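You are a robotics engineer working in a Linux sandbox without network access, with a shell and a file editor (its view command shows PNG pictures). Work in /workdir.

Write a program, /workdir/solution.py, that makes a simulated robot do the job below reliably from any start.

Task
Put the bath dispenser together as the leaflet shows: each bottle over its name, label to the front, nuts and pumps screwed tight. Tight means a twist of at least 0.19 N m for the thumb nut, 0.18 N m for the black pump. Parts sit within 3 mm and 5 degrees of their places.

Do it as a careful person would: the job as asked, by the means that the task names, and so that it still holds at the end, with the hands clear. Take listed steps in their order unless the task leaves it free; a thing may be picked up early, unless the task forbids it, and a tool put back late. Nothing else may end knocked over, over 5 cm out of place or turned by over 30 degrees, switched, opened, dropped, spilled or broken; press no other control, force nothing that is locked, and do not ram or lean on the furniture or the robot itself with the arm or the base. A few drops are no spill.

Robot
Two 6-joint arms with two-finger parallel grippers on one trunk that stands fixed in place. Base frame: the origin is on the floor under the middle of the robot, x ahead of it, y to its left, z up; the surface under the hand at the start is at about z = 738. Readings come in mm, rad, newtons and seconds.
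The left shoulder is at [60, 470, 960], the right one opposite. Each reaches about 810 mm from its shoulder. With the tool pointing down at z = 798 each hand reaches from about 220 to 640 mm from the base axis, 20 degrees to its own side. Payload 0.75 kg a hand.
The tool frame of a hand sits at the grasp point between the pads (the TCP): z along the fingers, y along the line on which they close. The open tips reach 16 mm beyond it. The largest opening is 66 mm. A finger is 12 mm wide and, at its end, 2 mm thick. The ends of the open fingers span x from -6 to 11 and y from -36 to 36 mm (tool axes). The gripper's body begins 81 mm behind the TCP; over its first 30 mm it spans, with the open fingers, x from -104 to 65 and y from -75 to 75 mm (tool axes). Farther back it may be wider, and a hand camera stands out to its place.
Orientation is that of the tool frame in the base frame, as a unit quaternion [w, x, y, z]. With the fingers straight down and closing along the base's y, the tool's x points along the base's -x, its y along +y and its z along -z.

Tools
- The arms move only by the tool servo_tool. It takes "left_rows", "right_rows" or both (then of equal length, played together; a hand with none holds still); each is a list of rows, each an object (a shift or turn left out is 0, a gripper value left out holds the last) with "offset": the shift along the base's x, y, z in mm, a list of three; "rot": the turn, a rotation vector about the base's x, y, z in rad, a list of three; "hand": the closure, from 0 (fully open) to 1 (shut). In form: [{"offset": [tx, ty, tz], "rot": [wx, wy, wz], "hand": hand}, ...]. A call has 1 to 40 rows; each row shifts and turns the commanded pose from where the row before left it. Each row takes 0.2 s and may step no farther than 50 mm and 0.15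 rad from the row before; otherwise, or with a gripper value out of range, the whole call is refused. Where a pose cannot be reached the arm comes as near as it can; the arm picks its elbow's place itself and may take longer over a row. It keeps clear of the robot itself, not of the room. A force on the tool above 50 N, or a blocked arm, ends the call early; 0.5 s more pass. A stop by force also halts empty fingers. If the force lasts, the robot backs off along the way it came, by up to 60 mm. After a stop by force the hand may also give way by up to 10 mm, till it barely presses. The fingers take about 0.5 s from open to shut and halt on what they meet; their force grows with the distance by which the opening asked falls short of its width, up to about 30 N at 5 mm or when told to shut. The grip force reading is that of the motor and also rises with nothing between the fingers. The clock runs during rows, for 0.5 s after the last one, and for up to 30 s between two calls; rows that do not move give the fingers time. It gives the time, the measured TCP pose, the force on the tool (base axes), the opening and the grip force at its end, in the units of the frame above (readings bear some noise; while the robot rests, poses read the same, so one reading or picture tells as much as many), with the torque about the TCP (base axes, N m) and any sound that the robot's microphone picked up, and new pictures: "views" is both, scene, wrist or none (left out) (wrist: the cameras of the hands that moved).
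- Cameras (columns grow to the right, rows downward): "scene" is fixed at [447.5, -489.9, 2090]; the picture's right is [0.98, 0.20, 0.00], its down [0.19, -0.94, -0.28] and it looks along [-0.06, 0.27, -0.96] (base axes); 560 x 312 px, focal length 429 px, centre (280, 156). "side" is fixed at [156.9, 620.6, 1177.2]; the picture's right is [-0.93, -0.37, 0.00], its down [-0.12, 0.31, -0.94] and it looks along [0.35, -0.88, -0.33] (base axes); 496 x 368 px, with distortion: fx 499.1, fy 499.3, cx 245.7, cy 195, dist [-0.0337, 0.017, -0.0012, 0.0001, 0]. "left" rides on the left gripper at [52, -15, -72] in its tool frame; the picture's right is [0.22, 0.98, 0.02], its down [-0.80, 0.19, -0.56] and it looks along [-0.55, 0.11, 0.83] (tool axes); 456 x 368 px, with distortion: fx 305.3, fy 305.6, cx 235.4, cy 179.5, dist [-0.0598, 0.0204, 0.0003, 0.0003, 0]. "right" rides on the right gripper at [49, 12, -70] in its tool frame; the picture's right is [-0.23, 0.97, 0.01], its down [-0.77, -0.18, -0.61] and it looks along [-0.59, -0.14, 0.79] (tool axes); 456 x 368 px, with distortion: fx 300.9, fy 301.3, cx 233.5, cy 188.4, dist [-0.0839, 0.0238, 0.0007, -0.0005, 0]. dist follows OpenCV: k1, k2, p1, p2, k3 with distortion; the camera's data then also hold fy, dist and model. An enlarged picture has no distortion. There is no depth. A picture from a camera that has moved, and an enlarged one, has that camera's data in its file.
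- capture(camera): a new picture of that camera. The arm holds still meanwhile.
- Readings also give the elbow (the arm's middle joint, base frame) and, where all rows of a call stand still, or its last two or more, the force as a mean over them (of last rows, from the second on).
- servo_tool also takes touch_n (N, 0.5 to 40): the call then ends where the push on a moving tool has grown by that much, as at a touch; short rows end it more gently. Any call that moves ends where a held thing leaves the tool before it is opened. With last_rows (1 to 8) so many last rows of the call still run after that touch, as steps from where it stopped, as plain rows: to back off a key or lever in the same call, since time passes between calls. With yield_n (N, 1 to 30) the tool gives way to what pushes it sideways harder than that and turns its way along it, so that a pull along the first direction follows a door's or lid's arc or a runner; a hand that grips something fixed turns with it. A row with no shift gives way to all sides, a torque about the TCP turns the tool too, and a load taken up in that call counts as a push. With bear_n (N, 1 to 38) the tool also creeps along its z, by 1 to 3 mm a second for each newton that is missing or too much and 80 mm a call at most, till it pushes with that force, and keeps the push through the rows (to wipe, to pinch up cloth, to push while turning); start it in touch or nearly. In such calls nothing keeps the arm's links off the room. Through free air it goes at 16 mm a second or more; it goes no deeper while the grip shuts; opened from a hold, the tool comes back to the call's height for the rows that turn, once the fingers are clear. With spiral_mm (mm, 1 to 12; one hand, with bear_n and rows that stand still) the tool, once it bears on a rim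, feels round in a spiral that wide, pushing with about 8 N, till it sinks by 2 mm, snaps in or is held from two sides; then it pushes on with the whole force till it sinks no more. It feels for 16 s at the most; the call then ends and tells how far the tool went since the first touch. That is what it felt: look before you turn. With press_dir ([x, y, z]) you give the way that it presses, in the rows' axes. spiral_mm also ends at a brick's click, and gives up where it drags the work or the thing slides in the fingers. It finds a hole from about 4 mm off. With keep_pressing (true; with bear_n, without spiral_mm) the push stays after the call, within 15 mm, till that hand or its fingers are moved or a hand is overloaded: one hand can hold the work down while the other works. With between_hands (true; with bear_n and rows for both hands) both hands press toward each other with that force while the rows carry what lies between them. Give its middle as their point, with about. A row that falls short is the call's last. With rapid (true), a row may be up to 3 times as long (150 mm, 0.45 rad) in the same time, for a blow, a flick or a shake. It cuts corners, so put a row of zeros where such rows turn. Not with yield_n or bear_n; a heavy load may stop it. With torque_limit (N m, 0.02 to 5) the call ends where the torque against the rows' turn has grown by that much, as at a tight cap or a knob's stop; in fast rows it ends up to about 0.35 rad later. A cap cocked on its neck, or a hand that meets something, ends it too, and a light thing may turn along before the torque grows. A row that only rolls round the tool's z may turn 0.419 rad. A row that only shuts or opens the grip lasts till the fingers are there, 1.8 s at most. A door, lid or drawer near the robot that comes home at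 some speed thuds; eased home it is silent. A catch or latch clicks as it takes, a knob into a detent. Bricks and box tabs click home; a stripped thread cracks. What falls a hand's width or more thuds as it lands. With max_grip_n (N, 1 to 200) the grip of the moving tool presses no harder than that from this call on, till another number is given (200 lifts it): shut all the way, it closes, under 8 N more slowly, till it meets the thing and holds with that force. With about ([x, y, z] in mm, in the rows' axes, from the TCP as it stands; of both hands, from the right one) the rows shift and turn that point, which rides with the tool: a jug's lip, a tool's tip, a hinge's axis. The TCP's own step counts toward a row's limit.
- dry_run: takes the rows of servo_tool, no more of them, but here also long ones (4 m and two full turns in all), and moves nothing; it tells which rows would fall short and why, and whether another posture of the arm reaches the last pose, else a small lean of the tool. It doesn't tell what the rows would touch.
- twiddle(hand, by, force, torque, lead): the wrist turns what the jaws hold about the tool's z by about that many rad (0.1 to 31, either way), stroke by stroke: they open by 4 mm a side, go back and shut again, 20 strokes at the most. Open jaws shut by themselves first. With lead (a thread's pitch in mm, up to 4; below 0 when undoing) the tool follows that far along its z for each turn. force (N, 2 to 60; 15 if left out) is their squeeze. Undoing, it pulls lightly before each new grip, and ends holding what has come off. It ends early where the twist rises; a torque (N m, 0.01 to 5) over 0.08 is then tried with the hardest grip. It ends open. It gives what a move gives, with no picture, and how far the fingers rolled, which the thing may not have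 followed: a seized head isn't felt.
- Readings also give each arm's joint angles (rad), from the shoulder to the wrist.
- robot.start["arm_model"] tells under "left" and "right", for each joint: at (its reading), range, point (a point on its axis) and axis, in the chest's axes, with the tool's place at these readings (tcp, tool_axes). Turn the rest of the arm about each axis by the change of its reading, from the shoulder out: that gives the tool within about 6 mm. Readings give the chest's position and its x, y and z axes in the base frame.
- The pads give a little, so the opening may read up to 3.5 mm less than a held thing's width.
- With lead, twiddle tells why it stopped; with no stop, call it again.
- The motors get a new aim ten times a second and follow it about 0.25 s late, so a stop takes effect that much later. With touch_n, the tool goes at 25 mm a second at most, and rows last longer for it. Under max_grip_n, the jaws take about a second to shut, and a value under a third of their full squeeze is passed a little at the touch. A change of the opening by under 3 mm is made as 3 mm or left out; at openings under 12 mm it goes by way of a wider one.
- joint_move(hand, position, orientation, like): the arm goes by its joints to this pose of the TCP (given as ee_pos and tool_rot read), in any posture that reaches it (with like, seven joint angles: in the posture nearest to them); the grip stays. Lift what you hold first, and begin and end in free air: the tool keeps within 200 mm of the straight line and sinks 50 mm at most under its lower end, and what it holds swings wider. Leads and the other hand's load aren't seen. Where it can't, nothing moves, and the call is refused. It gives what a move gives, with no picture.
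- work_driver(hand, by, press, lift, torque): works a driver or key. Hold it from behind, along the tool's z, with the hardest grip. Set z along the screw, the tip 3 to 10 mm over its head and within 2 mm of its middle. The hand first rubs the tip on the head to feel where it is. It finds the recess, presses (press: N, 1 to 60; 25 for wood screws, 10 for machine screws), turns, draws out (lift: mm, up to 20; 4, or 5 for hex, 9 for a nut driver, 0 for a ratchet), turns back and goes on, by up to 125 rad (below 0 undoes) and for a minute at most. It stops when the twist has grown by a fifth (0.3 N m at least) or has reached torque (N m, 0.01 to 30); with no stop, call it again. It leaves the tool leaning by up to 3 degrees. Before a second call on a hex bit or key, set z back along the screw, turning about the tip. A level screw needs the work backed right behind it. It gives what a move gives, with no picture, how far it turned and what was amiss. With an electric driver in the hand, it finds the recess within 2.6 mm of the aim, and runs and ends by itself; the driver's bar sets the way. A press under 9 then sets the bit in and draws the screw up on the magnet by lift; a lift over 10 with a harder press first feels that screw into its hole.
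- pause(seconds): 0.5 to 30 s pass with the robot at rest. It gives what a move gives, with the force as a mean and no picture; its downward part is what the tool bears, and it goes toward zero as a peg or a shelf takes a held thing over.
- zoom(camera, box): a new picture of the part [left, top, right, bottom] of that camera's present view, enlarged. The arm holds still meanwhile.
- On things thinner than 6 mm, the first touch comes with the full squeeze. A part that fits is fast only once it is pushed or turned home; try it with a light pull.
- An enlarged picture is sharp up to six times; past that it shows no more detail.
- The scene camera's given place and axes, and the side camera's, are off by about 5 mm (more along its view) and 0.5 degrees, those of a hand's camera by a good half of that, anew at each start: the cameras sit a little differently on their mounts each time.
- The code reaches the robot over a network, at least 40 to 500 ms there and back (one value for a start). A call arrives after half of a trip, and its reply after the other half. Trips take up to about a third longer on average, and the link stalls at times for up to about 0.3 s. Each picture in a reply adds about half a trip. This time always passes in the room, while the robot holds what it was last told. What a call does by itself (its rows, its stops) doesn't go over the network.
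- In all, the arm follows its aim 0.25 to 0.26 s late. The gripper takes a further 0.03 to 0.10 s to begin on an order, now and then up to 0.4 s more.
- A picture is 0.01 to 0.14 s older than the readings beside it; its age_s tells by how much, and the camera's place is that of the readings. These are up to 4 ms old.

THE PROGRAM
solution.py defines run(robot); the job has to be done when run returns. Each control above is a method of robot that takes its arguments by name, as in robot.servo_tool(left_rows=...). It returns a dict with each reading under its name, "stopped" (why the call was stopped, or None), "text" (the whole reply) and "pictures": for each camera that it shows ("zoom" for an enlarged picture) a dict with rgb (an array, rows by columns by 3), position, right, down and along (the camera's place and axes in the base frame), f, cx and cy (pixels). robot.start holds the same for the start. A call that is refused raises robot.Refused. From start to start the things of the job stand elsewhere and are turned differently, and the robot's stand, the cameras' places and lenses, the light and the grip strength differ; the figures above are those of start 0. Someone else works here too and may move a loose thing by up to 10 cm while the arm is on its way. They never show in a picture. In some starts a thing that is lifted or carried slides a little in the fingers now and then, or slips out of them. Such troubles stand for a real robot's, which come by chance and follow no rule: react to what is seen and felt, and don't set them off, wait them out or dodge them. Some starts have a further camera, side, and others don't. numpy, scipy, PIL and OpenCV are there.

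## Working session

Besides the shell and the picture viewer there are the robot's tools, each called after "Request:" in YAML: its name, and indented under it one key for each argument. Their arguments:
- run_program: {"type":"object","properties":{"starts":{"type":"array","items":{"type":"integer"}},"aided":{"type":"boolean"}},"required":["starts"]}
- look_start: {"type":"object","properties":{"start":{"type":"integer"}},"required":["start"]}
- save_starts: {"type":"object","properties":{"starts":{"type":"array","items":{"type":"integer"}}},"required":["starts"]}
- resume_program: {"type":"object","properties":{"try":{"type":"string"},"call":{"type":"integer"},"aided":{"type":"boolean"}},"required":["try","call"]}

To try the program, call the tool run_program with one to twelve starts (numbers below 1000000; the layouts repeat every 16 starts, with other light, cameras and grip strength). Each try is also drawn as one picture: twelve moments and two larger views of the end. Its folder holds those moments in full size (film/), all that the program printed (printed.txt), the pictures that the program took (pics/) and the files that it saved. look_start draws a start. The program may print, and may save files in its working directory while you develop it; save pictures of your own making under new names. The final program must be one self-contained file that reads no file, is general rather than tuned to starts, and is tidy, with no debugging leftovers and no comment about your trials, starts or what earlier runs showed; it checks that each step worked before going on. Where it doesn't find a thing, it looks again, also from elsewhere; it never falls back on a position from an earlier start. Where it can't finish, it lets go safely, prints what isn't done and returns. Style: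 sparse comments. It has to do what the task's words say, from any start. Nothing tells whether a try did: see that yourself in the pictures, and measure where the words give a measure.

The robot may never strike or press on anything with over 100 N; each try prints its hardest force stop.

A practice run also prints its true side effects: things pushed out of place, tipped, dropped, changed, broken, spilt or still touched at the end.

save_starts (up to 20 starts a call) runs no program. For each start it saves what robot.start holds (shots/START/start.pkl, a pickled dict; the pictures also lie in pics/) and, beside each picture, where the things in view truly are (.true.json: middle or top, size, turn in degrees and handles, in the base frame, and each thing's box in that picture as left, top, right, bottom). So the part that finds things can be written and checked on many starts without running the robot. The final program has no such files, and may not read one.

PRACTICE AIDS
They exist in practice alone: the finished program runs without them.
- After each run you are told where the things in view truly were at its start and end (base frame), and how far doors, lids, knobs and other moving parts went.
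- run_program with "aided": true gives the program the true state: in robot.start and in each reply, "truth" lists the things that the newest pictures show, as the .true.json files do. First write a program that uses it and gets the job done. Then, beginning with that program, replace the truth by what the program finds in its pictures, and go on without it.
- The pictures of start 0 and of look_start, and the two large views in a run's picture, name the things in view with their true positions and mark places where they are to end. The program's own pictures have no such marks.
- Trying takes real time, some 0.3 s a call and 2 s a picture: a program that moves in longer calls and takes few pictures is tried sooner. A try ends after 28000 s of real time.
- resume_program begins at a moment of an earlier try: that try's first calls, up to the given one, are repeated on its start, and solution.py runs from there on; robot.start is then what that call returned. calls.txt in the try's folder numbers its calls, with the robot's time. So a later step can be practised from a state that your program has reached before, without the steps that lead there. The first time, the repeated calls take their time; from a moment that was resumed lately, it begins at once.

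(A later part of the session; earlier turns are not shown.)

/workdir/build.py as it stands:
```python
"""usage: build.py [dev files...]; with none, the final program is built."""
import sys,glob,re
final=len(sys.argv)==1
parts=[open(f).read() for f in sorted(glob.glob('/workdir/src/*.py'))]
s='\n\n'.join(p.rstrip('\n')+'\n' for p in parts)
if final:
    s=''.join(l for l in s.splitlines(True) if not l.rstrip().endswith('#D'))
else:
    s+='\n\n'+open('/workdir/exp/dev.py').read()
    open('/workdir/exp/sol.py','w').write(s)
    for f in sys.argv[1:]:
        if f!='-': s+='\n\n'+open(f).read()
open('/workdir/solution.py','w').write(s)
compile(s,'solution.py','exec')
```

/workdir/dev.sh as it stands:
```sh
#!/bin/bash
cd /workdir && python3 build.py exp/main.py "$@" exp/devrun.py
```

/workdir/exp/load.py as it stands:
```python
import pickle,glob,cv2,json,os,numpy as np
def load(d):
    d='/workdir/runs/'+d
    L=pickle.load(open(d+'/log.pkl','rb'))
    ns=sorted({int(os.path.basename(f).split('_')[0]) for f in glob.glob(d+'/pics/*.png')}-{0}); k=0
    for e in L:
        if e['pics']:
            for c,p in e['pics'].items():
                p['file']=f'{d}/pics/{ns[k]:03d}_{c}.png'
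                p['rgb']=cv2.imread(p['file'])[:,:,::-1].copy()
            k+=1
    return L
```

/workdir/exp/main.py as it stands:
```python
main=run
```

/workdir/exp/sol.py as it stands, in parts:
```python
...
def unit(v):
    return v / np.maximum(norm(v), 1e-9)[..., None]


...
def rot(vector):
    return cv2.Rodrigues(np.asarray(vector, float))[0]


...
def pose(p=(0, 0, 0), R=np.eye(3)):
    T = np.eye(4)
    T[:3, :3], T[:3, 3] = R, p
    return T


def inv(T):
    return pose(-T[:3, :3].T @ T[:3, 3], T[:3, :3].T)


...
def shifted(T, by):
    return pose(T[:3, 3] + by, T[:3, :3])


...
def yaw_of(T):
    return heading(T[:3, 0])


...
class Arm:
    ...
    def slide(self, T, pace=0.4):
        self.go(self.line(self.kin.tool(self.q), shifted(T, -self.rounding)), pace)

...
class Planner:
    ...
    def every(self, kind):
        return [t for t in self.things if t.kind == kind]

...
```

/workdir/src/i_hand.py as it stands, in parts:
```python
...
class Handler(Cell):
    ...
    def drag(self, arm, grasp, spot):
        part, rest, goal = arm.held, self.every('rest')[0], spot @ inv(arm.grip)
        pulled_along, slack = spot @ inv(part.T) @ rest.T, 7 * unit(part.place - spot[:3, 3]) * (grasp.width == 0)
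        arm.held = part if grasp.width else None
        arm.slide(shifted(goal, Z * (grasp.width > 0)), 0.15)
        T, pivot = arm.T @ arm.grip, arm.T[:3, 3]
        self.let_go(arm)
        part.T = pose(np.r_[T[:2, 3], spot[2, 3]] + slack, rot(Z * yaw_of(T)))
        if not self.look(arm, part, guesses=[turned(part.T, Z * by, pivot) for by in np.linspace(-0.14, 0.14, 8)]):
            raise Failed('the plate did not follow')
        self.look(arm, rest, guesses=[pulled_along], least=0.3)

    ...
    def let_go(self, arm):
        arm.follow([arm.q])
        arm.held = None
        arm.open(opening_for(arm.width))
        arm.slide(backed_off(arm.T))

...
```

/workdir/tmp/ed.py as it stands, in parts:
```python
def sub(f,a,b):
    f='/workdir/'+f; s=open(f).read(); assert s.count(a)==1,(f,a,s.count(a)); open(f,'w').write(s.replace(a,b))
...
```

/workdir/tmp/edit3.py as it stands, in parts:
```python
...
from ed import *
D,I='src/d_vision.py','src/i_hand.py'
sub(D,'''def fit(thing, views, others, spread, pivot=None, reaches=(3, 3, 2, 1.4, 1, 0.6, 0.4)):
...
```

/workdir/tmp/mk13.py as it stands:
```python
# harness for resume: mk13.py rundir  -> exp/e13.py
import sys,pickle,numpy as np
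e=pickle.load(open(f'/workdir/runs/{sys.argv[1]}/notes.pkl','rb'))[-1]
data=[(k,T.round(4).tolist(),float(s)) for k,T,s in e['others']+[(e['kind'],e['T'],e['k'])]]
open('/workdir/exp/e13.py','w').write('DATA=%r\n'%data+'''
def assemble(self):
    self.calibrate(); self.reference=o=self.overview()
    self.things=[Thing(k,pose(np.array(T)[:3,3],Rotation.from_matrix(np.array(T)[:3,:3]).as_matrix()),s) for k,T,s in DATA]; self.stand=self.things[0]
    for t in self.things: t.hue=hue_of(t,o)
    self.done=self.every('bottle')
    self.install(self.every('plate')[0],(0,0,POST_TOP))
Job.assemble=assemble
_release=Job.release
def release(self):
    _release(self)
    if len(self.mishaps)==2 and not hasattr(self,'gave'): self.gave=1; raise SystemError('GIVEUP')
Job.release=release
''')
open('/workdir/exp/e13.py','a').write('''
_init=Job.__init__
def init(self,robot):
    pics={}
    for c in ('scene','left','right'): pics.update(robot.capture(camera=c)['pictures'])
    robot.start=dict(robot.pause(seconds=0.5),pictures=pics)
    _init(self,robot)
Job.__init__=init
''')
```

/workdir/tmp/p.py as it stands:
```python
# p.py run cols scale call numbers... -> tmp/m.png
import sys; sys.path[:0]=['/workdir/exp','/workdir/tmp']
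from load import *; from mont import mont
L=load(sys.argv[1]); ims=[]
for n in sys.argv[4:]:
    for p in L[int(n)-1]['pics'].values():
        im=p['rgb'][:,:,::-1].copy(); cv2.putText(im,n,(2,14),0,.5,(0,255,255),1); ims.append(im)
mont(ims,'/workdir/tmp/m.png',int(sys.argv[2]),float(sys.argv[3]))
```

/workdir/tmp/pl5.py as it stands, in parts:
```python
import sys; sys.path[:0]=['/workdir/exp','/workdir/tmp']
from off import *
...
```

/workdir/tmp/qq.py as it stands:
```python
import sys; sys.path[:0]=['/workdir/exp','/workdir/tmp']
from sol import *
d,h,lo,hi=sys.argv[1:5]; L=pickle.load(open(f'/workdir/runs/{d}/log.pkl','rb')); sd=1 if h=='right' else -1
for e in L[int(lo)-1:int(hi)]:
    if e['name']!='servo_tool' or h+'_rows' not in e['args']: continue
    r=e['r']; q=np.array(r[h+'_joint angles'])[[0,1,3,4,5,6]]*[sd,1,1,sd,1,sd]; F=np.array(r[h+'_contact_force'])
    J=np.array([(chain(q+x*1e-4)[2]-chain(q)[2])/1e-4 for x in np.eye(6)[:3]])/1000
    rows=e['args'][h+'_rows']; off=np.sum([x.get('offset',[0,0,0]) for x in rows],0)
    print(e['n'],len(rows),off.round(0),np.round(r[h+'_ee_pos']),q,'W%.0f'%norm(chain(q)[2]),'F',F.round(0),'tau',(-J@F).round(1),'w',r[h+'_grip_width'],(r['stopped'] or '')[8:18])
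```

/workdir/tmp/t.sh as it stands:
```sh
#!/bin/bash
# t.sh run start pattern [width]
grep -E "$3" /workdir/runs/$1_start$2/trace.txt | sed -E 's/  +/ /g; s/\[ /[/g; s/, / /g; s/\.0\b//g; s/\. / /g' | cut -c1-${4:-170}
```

```bash
cd /workdir && tmp/t.sh 033 138 'LEG|TROUBLE|gripped|REFOUND|TRUE|!!|locate plate' 190 | head -70
```

```text
1 0 !! None | taken
2 0 !! None | taken
3 0 !! None | taken
105 1014 LEG plate right lean 45.84 w 0 [-71.13 0 6.56] [691.24 -24.48 731.97] [669.42 -53.12 731.97] tilt [0 0.] margin 2.1
109 1040 locate plate 0.77 [0.1 -0.2 -0 -0 -0 0 ]
112 1042 locate plate 0.79 [0 -0 -0 -0 0 0.]
116 1048 gripped plate 0 0 [-1.9 -0.6 1.1 0 -0.5 -0.3]
122 1057 locate plate 0.59 [0.1 -0.4 -0 0 0 -0 ]
124 1057 LEG plate right lean 45.84 w 0 [-71.13 0 6.56] [674.24 -46.1 731.91] [666.98 -55.65 731.91] tilt [0 0.] margin 2.5
128 1068 locate plate 0.59 [-0.3 0.1 0 0 0 -0 ]
131 1070 locate plate 0.63 [1.1 -0.1 0 -0 0 0.1]
135 1076 gripped plate 0 0 [-1.3 1.4 0.3 0 -0.2 -0.4]
141 1082 locate plate 0.59 [-0.6 -0 -0.1 -0 -0 0.1]
143 1082 LEG plate right lean -34.38 w 0 [-72.1 -0 6.11] [671.89 -49.37 731.85] [664.68 -58.96 731.85] tilt [0 0.] margin 5
147 1097 locate plate 0.59 [2.3 0.1 -0 0 -0 -0 ]
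150 1099 locate plate 0.6 [5.9 -0 -0.1 0 -0 -0 ]
154 1106 gripped plate 0 0 [0.5 0.7 0.8 0.2 -0.2 -0.3]
160 1113 locate plate 0.8 [6.5 -2.6 -0 0 -0 -0.6]
162 1113 LEG plate right lean 45.84 w 0 [-71.13 0 6.56] [674.23 -45.24 731.77] [666.99 -54.81 731.77] tilt [0 0.] margin 2.5
166 1130 locate plate 0.78 [0 0 -0.1 -0 -0 0 ]
169 1132 locate plate 0.81 [0.1 -0 0 -0 0 0 ]
173 1137 gripped plate 0 0 [-1.3 -1.2 0.3 0.3 -0.3 -0.2]
179 1144 locate plate 0.75 [3.6 -1.5 0 0 0 -0.2]
181 1144 LEG plate right lean 45.84 w 0 [-71.13 0 6.56] [674.18 -45.15 731.75] [666.95 -54.72 731.75] tilt [0 0.] margin 2.5
185 1154 locate plate 0.77 [0 -0.1 -0 -0 -0 0 ]
188 1156 locate plate 0.81 [0 -0 0 -0 0 0.1]
194 1163 gripped plate 0 0 [1.4 0.6 -2.5 -0.1 0 0.3]
200 1170 locate plate 0.76 [2 -1.8 0.1 0 0 -0.2]
202 1170 LEG plate right lean 45.84 w 0 [-71.13 0 6.56] [674.04 -45.47 731.8 ] [666.81 -55.05 731.8 ] tilt [0 0.] margin 2.5
206 1180 locate plate 0.8 [-0 -0 -0.1 -0 0 0.1]
209 1182 locate plate 0.81 [0 0.1 -0 -0 0 0 ]
213 1188 gripped plate 0 0 [-2 -0.3 0.9 0.1 -0.5 0 ]
219 1194 locate plate 0.77 [4.1 -2.4 0 -0 0 -0.4]
221 1194 LEG plate right lean 45.84 w 0 [-71.13 0 6.56] [674.01 -45.52 731.77] [666.78 -55.09 731.77] tilt [0 0.] margin 2.5
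225 1204 locate plate 0.79 [0.1 0 0 -0 0 0.1]
228 1206 locate plate 0.81 [-0 0 -0 -0 0 0.]
232 1212 gripped plate 0 0 [-1.3 -0.4 0.4 0.4 -0.6 0.1]
238 1218 locate plate 0.75 [4.2 -2.2 0 0 0 -0.2]
240 1218 LEG plate right lean 45.84 w 0 [-71.13 0 6.56] [673.95 -45.51 731.76] [666.71 -55.09 731.76] tilt [0 0.] margin 2.5
244 1228 locate plate 0.76 [0.1 0 -0 -0 0 0 ]
247 1230 locate plate 0.82 [0 -0.1 -0.1 -0 0 0.1]
251 1236 gripped plate 0 0 [-0.3 -0.7 -1 -0.4 0.2 -0.2]
257 1242 locate plate 0.76 [2.6 -0.6 0 -0 0 -0.2]
259 1242 LEG plate right lean 45.84 w 0 [-71.13 0 6.56] [674.04 -45.45 731.77] [666.81 -55.03 731.77] tilt [0 0.] margin 2.5
263 1253 locate plate 0.77 [-0.1 0 -0.1 -0 -0 0 ]
266 1255 locate plate 0.81 [0.1 -0 -0 -0 0 0.1]
271 1261 gripped plate 0 0 [-2.3 -1.2 1.2 0.2 -0.3 -0.3]
277 1267 locate plate 0.75 [5.1 -3.3 0 0 0 -0.4]
279 1267 LEG plate right lean 45.84 w 0 [-71.13 0 6.56] [674.03 -45.54 731.73] [666.8 -55.11 731.73] tilt [0 0.] margin 2.5
283 1278 locate plate 0.77 [0 0.1 0 -0 0 0 ]
286 1280 locate plate 0.81 [-0 -0.1 -0 -0 0 0.1]
293 1289 gripped plate 0 0 [-0.4 0.5 -0.4 -0.1 0.1 -0.2]
299 1295 locate plate 0.76 [4.5 0.4 -0 0 0 -0 ]
301 1295 LEG plate right lean 45.84 w 0 [-71.13 0 6.56] [673.81 -45.67 731.68] [666.58 -55.25 731.68] tilt [0 0.] margin 2.5
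305 1305 locate plate 0.75 [0.1 0.1 0 0 0 -0 ]
308 1308 locate plate 0.79 [-0 -0.1 -0 -0 0 0 ]
312 1313 gripped plate 0 0 [-1.2 -0.6 0.1 -0.3 -0.1 0.1]
318 1319 locate plate 0.77 [4.9 -1.1 0 0 0 -0.3]
320 1319 LEG plate right lean 45.84 w 0 [-71.13 0 6.56] [673.87 -45.65 731.69] [666.64 -55.22 731.69] tilt [0 0.] margin 2.5
324 1329 locate plate 0.76 [0 0.1 -0 0 0 -0 ]
327 1332 locate plate 0.8 [0 -0.1 0 -0 0 0.1]
331 1337 gripped plate 0 0 [-1.3 0.9 0.1 -0.1 -0.1 -0.1]
337 1343 locate plate 0.77 [3.3 -1.3 -0 -0 0 -0.3]
339 1343 LEG plate right lean 45.84 w 0 [-71.13 0 6.56] [673.87 -45.64 731.67] [666.64 -55.21 731.67] tilt [0 0.] margin 2.5
343 1353 locate plate 0.74 [0 0.1 -0 0 0 -0 ]
346 1356 locate plate 0.8 [0.1 -0.1 0 -0 0 0 ]
350 1361 gripped plate 0 0 [-0.6 0.1 -0.5 -0.1 -0 0.3]
356 1367 locate plate 0.75 [3.2 0.3 0.1 0 0 -0.1]
358 1367 LEG plate right lean 45.84 w 0 [-71.13 0 6.56] [673.8 -45.61 731.79] [666.56 -55.18 731.79] tilt [0 0.] margin 2.5
362 1378 locate plate 0.78 [0 -0.2 -0.1 -0 -0 0.1]
```

```bash
cd /workdir && cat src/g_plan.py
```

```text
# ---------------------------------------------------------------- planning

LIFT = dict(bottle=38, plate=36, nut=20, pump=110)
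DETOUR = dict(bottle=0.5, plate=1.2, nut=0.5, pump=0.8)
BACK_OFF, MARGINS, TABLE_EDGE = 45, (8, 5, 2.5, 2.1), 210
TRUNK_FRONT, TRUNK_TOP = 185, 845
LEANS = np.radians(np.arange(-50, 51, 5))
AROUND, ASKEW = np.radians(np.arange(0, 360, 15)), (0, -0.15, 0.15, -0.3, 0.3)
GRID, STEPS = 25, np.array([step for step in itertools.product((-1, 0, 1), repeat=3) if any(step)])


def upright(thing):
    return tilt_of(thing.T) < 0.12


def opening_for(width):
    return min(OPEN, width + 16) if width > 3 else 0.0


class Grasp:
    """A tool pose in a part's frame, with the lowest corner of the fingertips at the given spot."""

    def __init__(self, part, spot, yaw, lean, width, side=0.0, cost=0.0, in_hole=False, drags=False):
        R = tool_axes(yaw, lean, side)
        middle = part.scale * np.array(spot) + Z * (3 * np.cos(lean) + 5.5 * abs(np.sin(lean)))
        self.T = pose(middle - R @ (PAD_X, 0, TIP - 3), R)
        self.width, self.lean, self.in_hole, self.exact = width * part.scale, lean, in_hole, not (in_hole or side)
        self.opening, self.askew = opening_for(self.width), 0.0
        self.lift = 0 if drags else LIFT[part.kind] * part.scale
        self.cost = cost + 2 * lean ** 2 + 0.5 * max(-lean, 0) + 4 * abs(side)

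    @property
    def grip(self):
        """The part's pose in the tool's frame once it is held."""
        return inv(self.T) @ pose(R=rot(Z * self.askew))

    def spares(self, part, margin=1.5):
        """Whether the fingers pass a pump's spout."""
        if part.kind != 'pump':
            return True
        T = part.T @ self.T
        shut, spread = [apply(T, fingers(width, np.linspace(0, 0.8, 12)).reshape(-1, 3))
                        for width in (self.width - 2, self.opening - 2)]
        swept = np.concatenate([shut] + [spread + (backed_off(T, by) - T)[:3, 3] for by in (12, 24, 36)])
        return Thing('spout', part.T, part.scale).distance(swept).min() > margin


def round_grasp(part, yaw, lean):
    low, width = (5, 25) if part.kind == 'nut' else (6, 32)
    return Grasp(part, (0, 0, low - 4 * abs(lean)), yaw, lean, width)


def lying_grasp(part, yaw, lean, askew=0.0):
    """A bottle that is taken askew rolls square with the fingers."""
    z, width = dict(bottle=(62, 50), nut=(10, 25), pump=(9, 32))[part.kind]
    grasp = Grasp(part, (0, 0, 0), yaw + askew, lean, width * (1 + abs(askew) / 4))
    grasp.T[:3, 3] = Z * z * part.scale - grasp.T[:3, :3] @ (PAD_X, 0, TIP - 2.5 - 5 * np.sin(lean) ** 4)
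    grasp.cost, grasp.askew = 4 * wrap(lean, PI / 4) ** 2 + 0.6 * np.cos(lean) ** 2, askew
    return grasp


def in_plate_hole(x, yaw, lean, low):
    """The spot for fingertips in one of the plate's holes, no deeper than their slant lets them go."""
    return X * x + 6 * np.sin(lean) * level(yaw) + Z * max(low, PLATE_THICK - 13.5 * np.tan(1.21 - abs(lean)))


def plate_grasps(plate, lean, raised):
    """By its sides near the middle, or at one end with a finger in the hole."""
    sides, low, steep = (0, -0.13, 0.13) if raised else (0,), -5 if raised else 0.5, max(abs(lean) - 0.45, 0)
    spots = [(x, 0) for x in (0, -16, 16, -26, 26, 36, -44, 44)] + [(-36, by * side) for side in sides for by in (1, 2)]
    return ([[Grasp(plate, (x * np.cos(yaw), 0, low), yaw, lean, 44, side, abs(x) / 120 + 1.8 * (side != 0)) for yaw in (0, PI)]
             for x, side in dict.fromkeys(spots)]
            + [[Grasp(plate, in_plate_hole(x, yaw, lean, low), yaw, lean, 56, side, 2 + 12 * steep ** 2, in_hole=True)]
               for x, yaw, side in itertools.product((-111, 111), (-PI / 2, PI / 2), sides) if steep < 0.3])


def pulling_grasps(plate, raised):
    """By its sides near one end, or with the shut fingers hooked into a hole."""
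    sides, low = (0, -0.15, 0.15) if raised else (0,), -2 if raised else 0.5
    hooks = itertools.product((-PITCH, PITCH), AROUND, (-0.6, 0, 0.35, 0.6, 0.8, 1), (0, -0.45, 0.45))
    return ([[Grasp(plate, (-x * np.cos(yaw), 0, low), yaw, lean, 44, side, drags=True)]
             for x, yaw, lean, side in itertools.product((100, 124), (0, PI), LEANS, sides)]
            + [[Grasp(plate, in_plate_hole(x, yaw, lean, low), yaw, lean, 0, side, 2, in_hole=True, drags=True)]
               for x, yaw, lean, side in hooks])


def grasps(part, raised=False):
    """Families of grasps that the part's symmetry makes alike."""
    if part.kind == 'plate':
        return [family for lean in LEANS for family in plate_grasps(part, lean, raised)]
    yaws = np.radians(np.arange(0, 360, 5))
    if tilt_of(part.T) > 0.6:
        leans = np.radians(np.outer((1, -1), (0, 20, 35, 45, 55, 65, 78, 90, 102, 115, 125, 135, 145, 160, 179))).flat
        if part.kind == 'bottle':
            return [[lying_grasp(part, yaw, lean, askew) for askew in ASKEW] for lean in leans for yaw in AROUND[::6]]
        return [[lying_grasp(part, yaw, lean) for yaw in yaws] for lean in leans]
    if part.kind == 'bottle':
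        return ([[Grasp(part, (0, 0, 82), yaw, lean, 50)] for yaw in AROUND[::6] for lean in np.r_[LEANS, 0.96, 1.05, 1.13]]
                + [[Grasp(part, (0, 0, 112), yaw, lean, 23, cost=3)] for yaw in AROUND for lean in np.r_[LEANS, 0.96, 1.05]])
    return [[round_grasp(part, yaw, lean) for yaw in yaws] for lean in np.r_[LEANS, 0.96, 1.05]]


def backed_off(T, by=BACK_OFF):
    way = Z - T[:3, 2]
    return shifted(T, way * by / way[2])


Way = collections.namedtuple('Way', 'cost arm grasp end family')
Sweep = collections.namedtuple('Sweep', 'arm lean yaws')


class Planner:
    """Keeps the arms clear of the things on the table."""

    def __init__(self):
        self.things, self.table, self.arms = [], Calibration.ROUGH_TABLE, {}
        self.margin, self.farthest, self.holes, self.mishaps = MARGINS[0], 600.0, [], []

    def every(self, kind):
        return [t for t in self.things if t.kind == kind]

    def besides(self, *things):
        return [t for t in self.things if t not in things]

    def room(self, body, things):
        """Least distance of some balls from the table, the trunk, the things and the leaflet that leans behind them."""
        x, _, z, radius = body.T
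        gaps = z - self.table, np.maximum(x - TRUNK_FRONT, z - TRUNK_TOP), self.farthest + 25 + 0.6 * (z - self.table) - x
        least = np.min(gaps - radius)
        for thing in things:
            near = norm(body[:, :3] - thing.place) < (260 if thing.kind != 'nut' else 90)
            if near.any():
                least = min(least, (thing.distance(body[near, :3]) - body[near, 3]).min())
        return least

    def room_with_load(self, arm, q):
        body = arm.body(q, arm.width)
        if arm.held:
            load = arm.held.at(arm.kin.tool(q) @ arm.grip).surface()
            body = np.r_[body, np.c_[load, np.zeros(len(load))]]
        return self.room(body, self.besides(arm.held))

    def hand_room(self, arm, q, opening, things, padding=0.0):
        body = arm.body(q, opening)
        body[:, 2] = np.maximum(body[:, 2], self.table + 5)
        body[:, 3] += padding * (body[:, 3] > 0)
        return self.room(body, things)

    def posture(self, arm, T):
        """Joint angles for a pose, or None; only the narrowest margin lets the joints near their limits."""
        return arm.solve(T, 0.06 if self.margin > MARGINS[-1] else 0.01)

    def clearance(self, arm, T, opening, things):
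        q = self.posture(arm, T)
        return -1.0 if q is None else self.hand_room(arm, q, opening, things, self.margin - 2) - 2

    def holding(self, arm, spot, spare=-1.0):
        """The tool's pose that has the load, as it is held now, at the spot; None without reach or room for it."""
        T = spot @ inv(arm.grip)
        for tip in 0, 0.02, 0.04, 0.06:
            tipped = turned(T, tip * np.cross(level(heading(arm.wrist(T))), Z), spot[:3, 3])
            q = arm.solve(tipped, -0.04)
            if q is not None and self.hand_room(arm, q, arm.width + 6, self.besides(arm.held)) > spare:
                return tipped
        return None

    def ease(self, arm, grasp, part, at):
        """How well the arm can take the part from this pose, or leave it there; 0 if it cannot."""
        T, others = at @ grasp.T, self.besides(part)
        if T[2, 2] > -0.4 or abs(T[2, 1]) > 0.6:
            return 0.0
        lifted, backed = shifted(T, Z * grasp.lift), backed_off(T)
        if any(self.posture(arm, p) is None for p in (lifted, T, backed)) or not grasp.spares(part.at(at), self.margin / 2):
            return 0.0
        if part.kind != 'plate' and apply(T, fingers(grasp.opening))[..., 2].min() < self.table - 2:
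            return 0.0
        least = 8.0
        for tool, opening, rise in [(between(T, backed, s), grasp.opening, 0) for s in (0, 0.4, 1)] + [
                (T, grasp.width + 6, 0), (lifted, grasp.width + 6, grasp.lift)]:
            itself = [] if grasp.in_hole else [part.at(shifted(at, Z * rise))]
            least = min(least, self.clearance(arm, tool, opening, others))
            if least <= 0 or self.clearance(arm, tool, opening, itself) <= 0:
                return 0.0
        q = arm.solve(T)
        return 50 + least - abs(q[5]) - 4 * abs(q[3]) - 60 * abs(T[2, 1])

    def best_way(self, arm, family, part, at):
        ease, grasp = max(((self.ease(arm, grasp, part, at), grasp) for grasp in family), key=lambda pair: pair[0])
        return grasp if ease > 0 else None

    def ways(self, part, start, end, families):
        """Arms and grasps that carry the part, the cheapest first, each with the pose in which it then ends."""
        def cost(family, arm):
            taking, leaving = [min(arm.strain(T @ grasp.T, part.at(T)) for grasp in family[:2]) for T in (start, end)]
            failures = sum(way.arm is arm and np.allclose(way.family[0].T, family[0].T) for way in filter(None, self.mishaps))
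            return family[0].cost + 3 * taking + 0.8 * max(leaving - 0.8, 0) + 0.1 * failures ** 3

        for family, arm in sorted(itertools.product(families, self.arms.values()), key=lambda pair: cost(*pair)):
            last = self.best_way(arm, [grasp for grasp in family if start is end or not grasp.askew], part, end)
            first = last and (last if start is end else self.best_way(arm, family, part, start))
            if first:
                yield Way(cost(family, arm) + 8 * abs(first.askew), arm, first, end @ last.T @ first.grip, family)

    def usable(self, part, T, families, count):
        return [way.family for way in itertools.islice(self.ways(part, T, T, families), count)]

    def elbow_room(self, part):
        """The widest of the margins with which the part can be taken, or 0."""
        for self.margin in MARGINS:
            if self.usable(part, part.T, grasps(part), 1):
                return self.margin
        return 0

    def hemmed_in(self, part, other, T):
        """Whether the part would be harder to take with the other one at T."""
        now, before = self.elbow_room(part), other.T
        other.T = T
        later, other.T = self.elbow_room(part), before
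        return later < now

    def free_spots(self, part, R):
        """Poses on the table for the part turned as R, well apart and in reach of both arms."""
        spots = np.array([[x, y, 0] for x in range(275, 441, 15) for y in range(-210, 211, 15)])
        model = part.resting(R, self.table)
        points = model.surface()
        points = (spots[:, None] + points[::len(points) // 30]).reshape(-1, 3)
        room = np.min([t.distance(points) for t in self.besides(part)] + [points[:, 0] - TABLE_EDGE], 0)
        room = room.reshape(len(spots), -1).min(1)
        far = np.max([norm((spots - arm.kin.shoulder)[:, :2]) for arm in self.arms.values()], 0)
        chosen = []
        for i in np.argsort(np.maximum(far, 560) - 2 * np.minimum(room, 70)):
            if room[i] > 28 and all(norm(spots[i] - other) > 60 for other in chosen):
                chosen.append(spots[i])
        return [shifted(model.T, spot) for spot in chosen[:5]]

    def spread_out(self, part, R, step):
        spots = [self.free_spots(part, rot(Z * yaw) @ R) for yaw in AROUND[::step]]
        return [T for row in itertools.zip_longest(*spots) for T in row if T is not None]

    def stopovers(self, part):
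        """Poses in which a part can be left standing to be taken anew, the best first."""
        step = dict(bottle=2, plate=1, nut=24).get(part.kind)
        return self.spread_out(part, np.eye(3), step) if step else []

    def free_holes(self, arm):
        holes = [hole for hole in self.every('block')[0].point(self.holes)
                 if all(t.distance(hole[None] + 15 * Z) > 20 for t in self.every('pump') if t is not arm.held)]
        spots = [pose(hole, rot(Z * yaw)) for hole in holes for yaw in AROUND]
        return sorted(spots, key=lambda T: np.abs(arm.kin.joints(T @ inv(arm.grip))) @ (0, 0, 0, 4, 0, 1))

    def refuge(self, arm, spot, anyhow=False):
        """The spot, or else another one, at which the load can be left as it is held now."""
        def others():
            if not anyhow:
                yield from self.free_holes(arm) if part.kind == 'pump' else self.free_spots(part, spot[:3, :3])
                yield from self.stopovers(part)
            yield from self.spread_out(part, part.T[:3, :3], 3)

        def suits(T, spare):
            return all(self.holding(arm, shifted(T, Z * rise), spare) is not None for rise in (0, lift + 4))

        part, lift = arm.held, LIFT[arm.held.kind] * arm.held.scale
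        if not anyhow and suits(spot, 0):
            return spot
        return next((T for T in others() if suits(T, 4)), spot)

    def next_leg(self, part, goal):
        """The next leg of a part's way to its goal; with no goal, or if it has fallen, to where it can stand."""
        families = grasps(part, part.place[2] > self.table + 9)
        usual = self.plans if goal is not None and upright(part) else self.rightings
        choices = [(usual, margin) for margin in MARGINS]
        if part.kind == 'plate':
            choices = [(method, margin) for margin in MARGINS for method in (usual, self.drags)]
        elif part.kind == 'pump' and upright(part):
            choices += [(self.rightings, margin) for margin in MARGINS]
        for method, self.margin in choices:
            plans = method(part, families, goal)
            if plans:
                return min(plans, key=lambda plan: plan[0])[1]
        raise Failed(f'the {part.kind} is out of reach')

    def way(self, part, start, end, families):
        return next(self.ways(part, start, end, families), None)

    def plans(self, part, families, goal):
        """Costs and first legs of ways to the goal, straight or by a stopover."""
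        straight, detour = self.way(part, part.T, goal, [f for f in families if f[0].exact]), DETOUR[part.kind]
        plans = [(straight.cost, straight)] if straight else []
        if straight and straight.cost < detour:
            return plans
        firsts = self.usable(part, part.T, families, 20)
        lasts = self.usable(part, goal, [f for f in grasps(part) if f[0].exact], 30)
        for rank, spot in enumerate(self.stopovers(part)):
            first = self.way(part, part.T, spot, firsts)
            last = first and self.way(part, first.end, goal, lasts)
            if last:
                turn = norm(rotvec(last.end @ inv(first.end))) + norm(rotvec(part.T @ inv(first.end)))
                plans.append((detour + 0.4 * first.cost + last.cost + 0.02 * turn + 0.002 * rank, first))
            if len(plans) > 24:
                break
        return plans

    def rightings(self, part, families, goal):
        """Costs and first legs of ways that stand the part up, if need be after laying it down another way."""
        def legs(start, spots, count):
            usable = self.usable(part, start, families, 40) if count > 2 else families
            ways = filter(None, (self.way(part, start, spot, usable) for spot in spots))
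            return [(way.cost + 0.004 * rank + 0.3 * abs(way.arm.kin.joints(way.end @ way.grasp.T)[3]), way)
                    for rank, way in enumerate(itertools.islice(ways, count))]

        spots = [goal] if part.kind == 'pump' else self.stopovers(part)
        plans = legs(part.T, spots, 24)
        if plans or part.kind == 'plate' or upright(part) and part.kind != 'pump':
            return plans
        up = heading(part.T[2])
        on_side = rot(-Y * PI / 2) @ rot(Z * (wrap(up, PI / 2) * (part.kind == 'bottle') - up))
        for cost, first in legs(part.T, self.spread_out(part, on_side, 1), 24):
            plans += [(cost + more + 0.3 * abs(last.arm.kin.joints(first.end @ last.grasp.T)[3]), first)
                      for more, last in legs(first.end, spots, 2)]
        return plans or legs(part.T, self.spread_out(part, part.T[:3, :3], 6), 8)

    def drags(self, plate, families, _):
        """Costs and legs of short pulls by one end that bring the plate within reach."""
        def gaps(thing):
            return np.array([other.distance(thing.surface()).min() for other in self.besides(plate)])

        rest, raised, plans = self.every('rest')[0], plate.place[2] > self.table + 9, []
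        on_rest = raised and upright(plate) and rest.distance(plate.surface()).min() < 4
        ends, needed = self.usable(plate, plate.T, pulling_grasps(plate, raised), 40), np.minimum(gaps(plate) - 2, 6)
        for shift, swivel in itertools.product(range(-132, 133, 12), (0, -0.1, 0.1, -0.2, 0.2)):
            moved = plate.at(turned(plate.T, Z * swivel, plate.place) @ pose(X * shift))
            if (not on_rest or abs(rest.local(moved.place)[0]) < 42) and np.all(gaps(moved) > needed):
                first = self.way(plate, plate.T, moved.T, ends)
                last = first and self.way(plate, moved.T, moved.T, families)
                if last:
                    plans.append((0.4 * first.cost + last.cost + 0.01 * abs(shift) + 2 * abs(swivel), first))
        return plans

    def sweeps(self, part):
        """Arms, leans and falling runs of tool yaws along which a seated part can be turned."""
        others, centre, found, self.margin = self.besides(part), pose(part.place), [], MARGINS[0]
        for lean, arm in itertools.product(np.radians([0, 8, 15, 20, 25, 30, 35, 40]), self.arms.values()):
            def fits(yaw):
                grasp = round_grasp(part, yaw, lean)
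                T = centre @ grasp.T
                return (norm(arm.wrist(T)) < REACH - 7 and arm.solve(backed_off(T)) is not None
                        and self.clearance(arm, T, grasp.opening - 4, others) > 0)

            yaws = heading(part.place - arm.kin.shoulder) + np.radians(np.arange(165, -166, -5))
            runs = [list(run) for good, run in itertools.groupby(yaws, fits) if good]
            found += [Sweep(arm, lean, np.array(run)) for run in runs if len(run) > 7]
        return found

    @staticmethod
    def best_stroke(part, sweeps, longest, worth):
        """The sweep and the yaws of the stroke of most worth in which the fingers pass the spout, even if they slip."""
        strokes = [(sweep, sweep.yaws[first:first + longest]) for sweep in sweeps for first in range(len(sweep.yaws) - 4)]
        for margin, slip in (5, 4), (3, 2), (1.5, 1):
            for sweep, yaws in sorted(strokes, key=lambda stroke: -worth(*stroke)):
                if all(round_grasp(part, yaw - yaw_of(part.T), sweep.lean).spares(part, margin) for yaw in yaws[:slip]):
                    return sweep, yaws
        raise Failed(f'the {part.kind} cannot be turned')

    def long_stroke(self, part, sweeps, last_arm):
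        def worth(sweep, yaws):
            return (len(yaws) + 0.01 * len(sweep.yaws)) * (1 - sweep.lean) * (1 + 0.6 * (sweep.arm is last_arm))

        return self.best_stroke(part, sweeps, 44, worth)

    def short_stroke(self, part, sweeps, last, side):
        """A stroke near the posture in which the arm is least stretched, where it feels a twist best."""
        def worth(sweep, yaws):
            off = abs(yaws.mean() - heading(part.place - sweep.arm.kin.shoulder) - 0.2 * side)
            stretch = norm(sweep.arm.wrist(pose(part.place) @ round_grasp(part, yaws.mean(), sweep.lean).T))
            return len(yaws) + 0.3 * (sweep is last) + (sweep.arm is last.arm) - off - 3 * sweep.lean - max(stretch - 555, 0) / 30

        return self.best_stroke(part, sweeps, 9 if part.kind == 'nut' else 6, worth)

    def crossing(self, arm, a, b):
        """Joint angles from a to b that swing round the shoulder and keep a load upright where they can."""
        plain = np.linspace(a, b, int(np.abs((b - a) * (2, 2, 1.5, 1, 1, 0.6)).max() / 0.07) + 2)
        if arm.held is None:
            return list(plain)
        A, B = arm.kin.tool(a), arm.kin.tool(b)
        u, v = A[:3, 3] - arm.kin.shoulder, B[:3, 3] - arm.kin.shoulder
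        reach, path = max(norm(arm.wrist(A)), norm(arm.wrist(B)), 570), []
        for s in np.linspace(0, 1, len(plain)):
            T = arm.midway(a, b, s)
            out = level(heading(u) + s * (heading(v) - heading(u))) * ((1 - s) * norm(u[:2]) + s * norm(v[:2]))
            T[:2, 3] = (arm.kin.shoulder + out)[:2]
            path.append(arm.solve(arm.pulled_in(T, reach), -0.25))
        if any(q is None for q in path) or np.abs(np.diff(path, axis=0)).max() > 0.4:
            return list(plain)
        return list(np.clip(path, Q_MIN, Q_MAX))

    def haul(self, arm):
        """The shortest free shift over the table that brings a heavy load to where the shoulder can lift it."""
        best = arm.strain(arm.T), 0 * Z
        for aside in 0, -0.4, 0.4, -0.8, 0.8:
            for length in range(10, 240, 10):
                shift = -length * level(arm.q[0] + aside)
                T = shifted(arm.T, shift + 10 * Z)
                if arm.solve(T, 0.06) is None or self.room_with_load(arm, arm.solve(T)) < 7:
                    break
                best = min(best, (arm.strain(T) + 0.001 * length, shift), key=lambda pair: pair[0])
        return best[1]

    def low_route(self, arm, goal):
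        """Joint angles that carry a load low over the table, round things rather than over them, or None."""
        start, last = arm.kin.tool(arm.q), arm.kin.joints(goal)
        shift = (goal - start)[:3, 3]
        end, height = np.round(shift / GRID), arm.held.surface()[:, 2].min() - self.table
        if tilt_of(goal @ inv(start)) > 0.3 or not end[:2].any():
            return None

        @functools.lru_cache(None)
        def state(*cell):
            gone, ahead = norm(cell[:2]), norm(end[:2] - cell[:2])
            share = np.clip(1.2 * gone / (gone + ahead) - 0.1, 0, 1)
            T = arm.midway(arm.q, last, share)
            T[:3, 3] = start[:3, 3] + GRID * np.array(cell) + share * (shift - GRID * end)
            q = arm.solve(T, 0.03 if gone and ahead else -0.05)
            return q, -1 if q is None else self.room_with_load(arm, q), arm.strain(T)

        def passable(a, b):
            (p, *_), (q, room, strain) = state(*a), state(*b)
            at_an_end = a[:2] == b[:2] and a[:2] in ((0, 0), tuple(end[:2]))
            return (room > (1 if at_an_end else 15) and np.abs(q - p)[3] < 0.5
                    and (q[1] >= p[1] or strain <= arm.strain(start))
                    and (at_an_end or min(state(*a)[1], state(*np.add(a, b) / 2)[1]) > 15))

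        queue, seen = [(0.0, 0.0, [(0, 0, 0)] * 2)], set()
        while queue and len(seen) < 700:
            _, cost, cells = heapq.heappop(queue)
            cell = cells[-1]
            if cell in seen or not passable(*cells[-2:]):
                continue
            if cell == tuple(end):
                return [state(*c)[0] for a, b in zip(cells, cells[1:]) for c in (np.add(a, b) / 2, b)]
            seen.add(cell)
            toll = 1 + (height + GRID * cell[2]) / 40 + max(28 - state(*cell)[1], 0) / 4
            for step in STEPS:
                to, total = cell + step, cost + toll * norm(step * (1, 1, 0.5))
                if to[2] >= min(end[2], 0):
                    estimate = (2 + min(height, height + shift[2]) / 40) * norm(end - to)
                    heapq.heappush(queue, (total + estimate, total, cells + [tuple(to)]))
        return None

    def route(self, arm, goal):
        """Joint angles up, across and down to a pose, no higher than need be."""
        def room(q):
            return self.room_with_load(arm, q)

        start, best = arm.kin.tool(arm.q), (0, None)
        slack = min(room(arm.q), room(arm.kin.joints(goal)), 4) - 3
        heights = np.r_[np.arange(min(start[2, 3], goal[2, 3]), self.table + 380, 25), self.table + 380]
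        for within_reach, height in itertools.product((arm.pulled_in, arm.leaned_in), heights):
            a, b = [within_reach(shifted(T, Z * rise), max(norm(arm.wrist(T)) - 0.3 * rise, 570))
                    for T in (start, goal) for rise in [max(height - T[2, 3], 0)]]
            up, down = arm.line(start, a), arm.line(b, goal)
            across = arm.eased(self.crossing(arm, up[-1], arm.kin.joints(b)))
            if all(within_limits(q, -0.05) and room(q) > slack for q in up + down):
                least = min(map(room, across))
                if least > best[0]:
                    best = least, up + across + down
                if least > 22:
                    break
        if best[1] is None:
            raise Failed('no free way for the arm')
        return best[1]
```

```bash
cd /workdir && python3 tmp/qq.py 033_start138 right 112 122; python3 tmp/qq.py 033_start138 right 171 179; python3 tmp/p.py 033_start138 3 0.8 112 121 178
```

```text
113 3 [ 2.  5. -5.] [640. -94. 762.] [ 0.49  1.1   0.96  0.75  0.45 -1.07] W562 F [-14.  -7.   6.] tau [-0.2  2.7 -0.6] w 0.0 
114 5 [  4.   7. -10.] [645. -87. 752.] [ 0.49  1.16  0.88  0.73  0.46 -1.04] W571 F [-19.  -8.   7.] tau [-1.   2.5 -0.9] w 0.0 
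115 3 [-2. -1. -8.] [645. -87. 749.] [ 0.49  1.16  0.88  0.75  0.45 -1.06] W570 F [4. 2. 5.] tau [0.  2.9 1.8] w 0.0 
116 1 [0 0 0] [645. -87. 749.] [ 0.49  1.16  0.88  0.75  0.45 -1.06] W570 F [5. 2. 4.] tau [0.1 2.7 1.8] w 0.0 
117 23 [-16. -26.  25.] [ 622. -113.  755.] [ 0.47  1.03  1.15  0.98  0.39 -1.32] W539 F [ 17.   8. -10.] tau [ 0.6 -4.1  0.8] w 0.0 
118 2 [0. 0. 0.] [ 622. -113.  754.] [ 0.47  1.03  1.15  0.98  0.39 -1.32] W539 F [ 17.   8. -11.] tau [ 0.5 -4.5  0.5] w 0.0 
119 1 [0 0 0] [ 622. -113.  754.] [ 0.47  1.03  1.15  0.98  0.39 -1.32] W539 F [ 16.   8. -11.] tau [ 0.1 -4.7  0.3] w 0.0 
120 6 [-14. -16.  43.] [ 613. -127.  799.] [ 0.46  0.89  1.27  0.94  0.41 -1.29] W521 F [ 16.   7. -10.] tau [ 0.3 -5.   0.2] w 0.0 
171 3 [  6.   5. -10.] [ 628. -108.  754.] [ 0.47  1.05  1.1   0.95  0.39 -1.29] W545 F [-13.  -6.   7.] tau [-0.2  2.7 -0.6] w 0.0 
172 3 [-2. -1. -8.] [ 627. -108.  749.] [ 0.47  1.06  1.1   0.95  0.39 -1.3 ] W545 F [-9. -5.  7.] tau [0.1 3.  0. ] w 0.0 
173 1 [0 0 0] [ 627. -108.  749.] [ 0.47  1.06  1.1   0.95  0.39 -1.3 ] W545 F [-9. -5.  6.] tau [ 0.1  2.6 -0.2] w 0.0 
174 8 [-4. -8. 22.] [ 619. -115.  751.] [ 0.47  1.02  1.17  1.03  0.39 -1.38] W536 F [ 17.   8. -11.] tau [ 0.1 -4.7  0.6] w 0.0 
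175 2 [0. 0. 0.] [ 619. -115.  751.] [ 0.47  1.02  1.17  1.03  0.39 -1.38] W536 F [ 18.   7. -12.] tau [ 1.  -5.   0.5] w 0.0 
176 1 [0 0 0] [ 619. -115.  751.] [ 0.47  1.02  1.17  1.03  0.39 -1.38] W536 F [ 17.   8. -12.] tau [ 0.1 -5.   0.4] w 0.0 
177 6 [-14. -16.  43.] [ 607. -131.  796.] [ 0.45  0.87  1.31  1.01  0.4  -1.37] W514 F [ 13.   6. -11.] tau [ 0.2 -5.2 -0.2] w 0.0 
```

```bash
cd /workdir && python3 - <<'EOF'
import sys; sys.path[:0]=['/workdir/tmp']
from ed import *
sub('src/i_hand.py','''        part, rest, goal = arm.held, self.every('rest')[0], spot @ inv(arm.grip)
        pulled_along, slack = spot @ inv(part.T) @ rest.T, 7 * unit(part.place - spot[:3, 3]) * (grasp.width == 0)
        arm.held = part if grasp.width else None
        arm.slide(shifted(goal, Z * (grasp.width > 0)), 0.15)
        T, pivot = arm.T @ arm.grip, arm.T[:3, 3]
        self.let_go(arm)
        part.T = pose(np.r_[T[:2, 3], spot[2, 3]] + slack, rot(Z * yaw_of(T)))
''','''        part, rest, hooked = arm.held, self.every('rest')[0], grasp.width == 0
        pulled_along, play = spot @ inv(part.T) @ rest.T, 10 * hooked * unit(spot[:3, 3] - part.place)
        arm.held = None if hooked else part
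        arm.slide(shifted(spot @ inv(arm.grip), 1.4 * play - 2 * Z if hooked else Z), 0.15)
        T, pivot = arm.T @ arm.grip, arm.T[:3, 3]
        self.let_go(arm)
        part.T = pose(np.r_[T[:2, 3], spot[2, 3]] - play, rot(Z * yaw_of(T)))
''')
EOF
grep -n "def drag" -A14 src/i_hand.py; ./dev.sh exp/e13.py
```

```text
112:    def drag(self, arm, grasp, spot):
113-        part, rest, hooked = arm.held, self.every('rest')[0], grasp.width == 0
114-        pulled_along, play = spot @ inv(part.T) @ rest.T, 10 * hooked * unit(spot[:3, 3] - part.place)
115-        arm.held = None if hooked else part
116-        arm.slide(shifted(spot @ inv(arm.grip), 1.4 * play - 2 * Z if hooked else Z), 0.15)
117-        T, pivot = arm.T @ arm.grip, arm.T[:3, 3]
118-        self.let_go(arm)
119-        part.T = pose(np.r_[T[:2, 3], spot[2, 3]] - play, rot(Z * yaw_of(T)))
120-        if not self.look(arm, part, guesses=[turned(part.T, Z * by, pivot) for by in np.linspace(-0.14, 0.14, 8)]):
121-            raise Failed('the plate did not follow')
122-        self.look(arm, rest, guesses=[pulled_along], least=0.3)
123-
124-    def lift(self, arm, grasp):
125-        part, floor = arm.held, arm.T[2, 3]
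126-        for _ in range(3):
```

Request:
resume_program:
  try: "031_start138"
  call: 444
  aided: true

```text
start 138: the program ran to its end; ended at 1154 s after 197 calls; force stops 0; side effects: none; picture: runs/034_start138/film.png
truly, at the start (base frame, mm): shampoo bottle middle [460.0, 174.0, 803.0], turned -77.0 degrees; conditioner bottle middle [568.0, 252.0, 803.0], turned -51.0 degrees; body wash bottle middle [353.0, 199.0, 803.0], turned -23.0 degrees; locking plate middle [616.0, 42.0, 748.0], turned -92.0 degrees; thumb nut middle [401.0, -204.0, 741.0], turned -92.0 degrees; thumb nut middle [642.0, -172.0, 741.0], turned -111.0 degrees; black pump middle [424.0, -391.0, 819.0], turned 26.0 degrees; black pump middle [496.0, -357.0, 819.0], turned 26.0 degrees; black pump middle [567.0, -322.0, 819.0], turned 26.0 degrees; pump block middle [492.0, -349.0, 788.0], turned -64.0 degrees; slate dispenser stand middle [482.0, -32.0, 804.0], turned -86.0 degrees
truly, at the end (base frame, mm): shampoo bottle middle [475.0, 44.0, 817.0], turned -86.0 degrees; conditioner bottle middle [480.0, -33.0, 817.0], turned -86.0 degrees; body wash bottle middle [485.0, -109.0, 817.0], turned -87.0 degrees; locking plate middle [480.0, -31.0, 862.0], turned -86.0 degrees; thumb nut middle [401.0, -204.0, 741.0], turned -92.0 degrees; thumb nut middle [642.0, -172.0, 741.0], turned -111.0 degrees; black pump middle [424.0, -391.0, 819.0], turned 26.0 degrees; black pump middle [496.0, -357.0, 819.0], turned 26.0 degrees; black pump middle [567.0, -322.0, 819.0], turned 26.0 degrees
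The dispenser is assembled.
real 209
```

```bash
cd /workdir && tmp/t.sh 034 138 'LEG|TROUBLE|gripped|REFOUND|TRUE' 190 | head -20; python3 tmp/mk13.py 031_start143 && ./dev.sh exp/e13.py
```

```text
105 1014 LEG plate right lean 45.84 w 0 [-71.13 0 6.56] [691.24 -24.48 731.97] [669.42 -53.12 731.97] tilt [0 0.] margin 2.1
116 1048 gripped plate 0 0 [-2.2 -0.8 1.2 0.3 -0.7 -0.3]
124 1058 LEG plate right lean 34.38 w 0 [-72.1 0 6.11] [672.14 -48.18 731.76] [657.67 -67.33 731.76] tilt [0 0.] margin 2.5
136 1079 gripped plate 0 0 [-0.3 0.5 -0.4 0.1 -0.3 0.1]
144 1088 LEG plate right lean 40 w 46.23 [-46.23 0 6.36] [658.64 -65.52 731.66] [479.61 -29.08 859.55] tilt [0 0.] margin 5
156 1107 gripped plate 45.9 46.23 [-1.1 0.2 0.6 -0.3 -0.3 -0.6]
```

Request:
resume_program:
  try: "031_start143"
  call: 441
  aided: true

```text
start 143: the program ran to its end; ended at 1095 s after 167 calls; force stops 0; side effects: none; picture: runs/035_start143/film.png
truly, at the start (base frame, mm): shampoo bottle middle [570.0, 239.0, 799.0], turned -65.0 degrees; conditioner bottle middle [512.0, 416.0, 799.0], turned 124.0 degrees; body wash bottle middle [375.0, 164.0, 799.0], turned 46.0 degrees; locking plate middle [608.0, 50.0, 752.0], turned 88.0 degrees; thumb nut middle [487.0, -242.0, 745.0], turned -69.0 degrees; thumb nut middle [454.0, -182.0, 745.0], turned -115.0 degrees; black pump middle [605.0, -297.0, 814.0], turned 39.0 degrees; black pump middle [660.0, -254.0, 814.0], turned 39.0 degrees; black pump middle [714.0, -210.0, 814.0], turned 39.0 degrees; slate dispenser stand middle [468.0, 7.0, 801.0], turned -96.0 degrees; plate rest middle [609.0, 52.0, 744.0], turned -108.0 degrees
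truly, at the end (base frame, mm): shampoo bottle middle [474.0, 74.0, 812.0], turned -96.0 degrees; conditioner bottle middle [468.0, 7.0, 812.0], turned -95.0 degrees; body wash bottle middle [461.0, -60.0, 812.0], turned -96.0 degrees; locking plate middle [468.0, 7.0, 851.0], turned 85.0 degrees; thumb nut middle [487.0, -242.0, 745.0], turned -69.0 degrees; thumb nut middle [454.0, -182.0, 745.0], turned -115.0 degrees; black pump middle [605.0, -297.0, 814.0], turned 39.0 degrees; black pump middle [660.0, -254.0, 814.0], turned 39.0 degrees; black pump middle [714.0, -210.0, 814.0], turned 39.0 degrees
The dispenser is assembled.
real 151
```

```bash
cd /workdir && tmp/t.sh 035 143 'LEG|TROUBLE|gripped|REFOUND|TRUE' 190 | head; cp -r src tmp/src035; cat tmp/par.sh; python3 build.py - && (time ONLY=x tmp/par.sh tmp/plan.py) 2>&1 | cut -c1-220 | tail -30
```

```text
102 998 LEG plate left lean 34.38 w 0 [63.64 1.56 6.04] [544.93 13.64 737.64] [556.05 145.17 737.64] tilt [0 0.] margin 8
114 1026 gripped plate 0 0 [0.4 2.6 0 -0.4 0.1 -0.4]
122 1038 LEG plate left lean 15 w 40.54 [14.74 0 4.78] [556.66 147.47 737.77] [470.29 8.96 849.23] tilt [0 0.] margin 8
134 1052 gripped plate 40.1 40.54 [2 0.6 -0.7 0.3 -0 0.3]
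#!/bin/bash
cd /workdir; (python3 $1 0 1 2 3 4 5 6 7 > tmp/o1.txt 2>&1 &  python3 $1 8 9 10 11 12 13 14 15 > tmp/o2.txt 2>&1; wait); cat tmp/o1.txt tmp/o2.txt
0 pl:R10@35 1s
1 pl:R35@26S0.1 1s
2 pl:R40@110hS0.4R15@25 6s
3 pl:R30@34 2s
4 pl:L25@127D47L35@36S0.3 10s
5 pl:R5@105hR0@0 9s
6 pl:R40@105hsL20@0 5s
7 pl:L35@108hS0.1R25@15 9s
8 pl:R10@26 1s
9 pl:R25@27 2s
10 pl:L30@116hS0.2R20@0 6s
11 pl:R5@109hsR20@0 6s
12 nu:R20 pl:R0@33 9s
13 pl:R-15@0S0.1R-5@0 8s
14 nu:R10 pl:R20@24R0@0 13s
15 pl:L15@114D48sL25@33 9s

real	0m54.741s
user	1m36.951s
sys	0m0.372s
```

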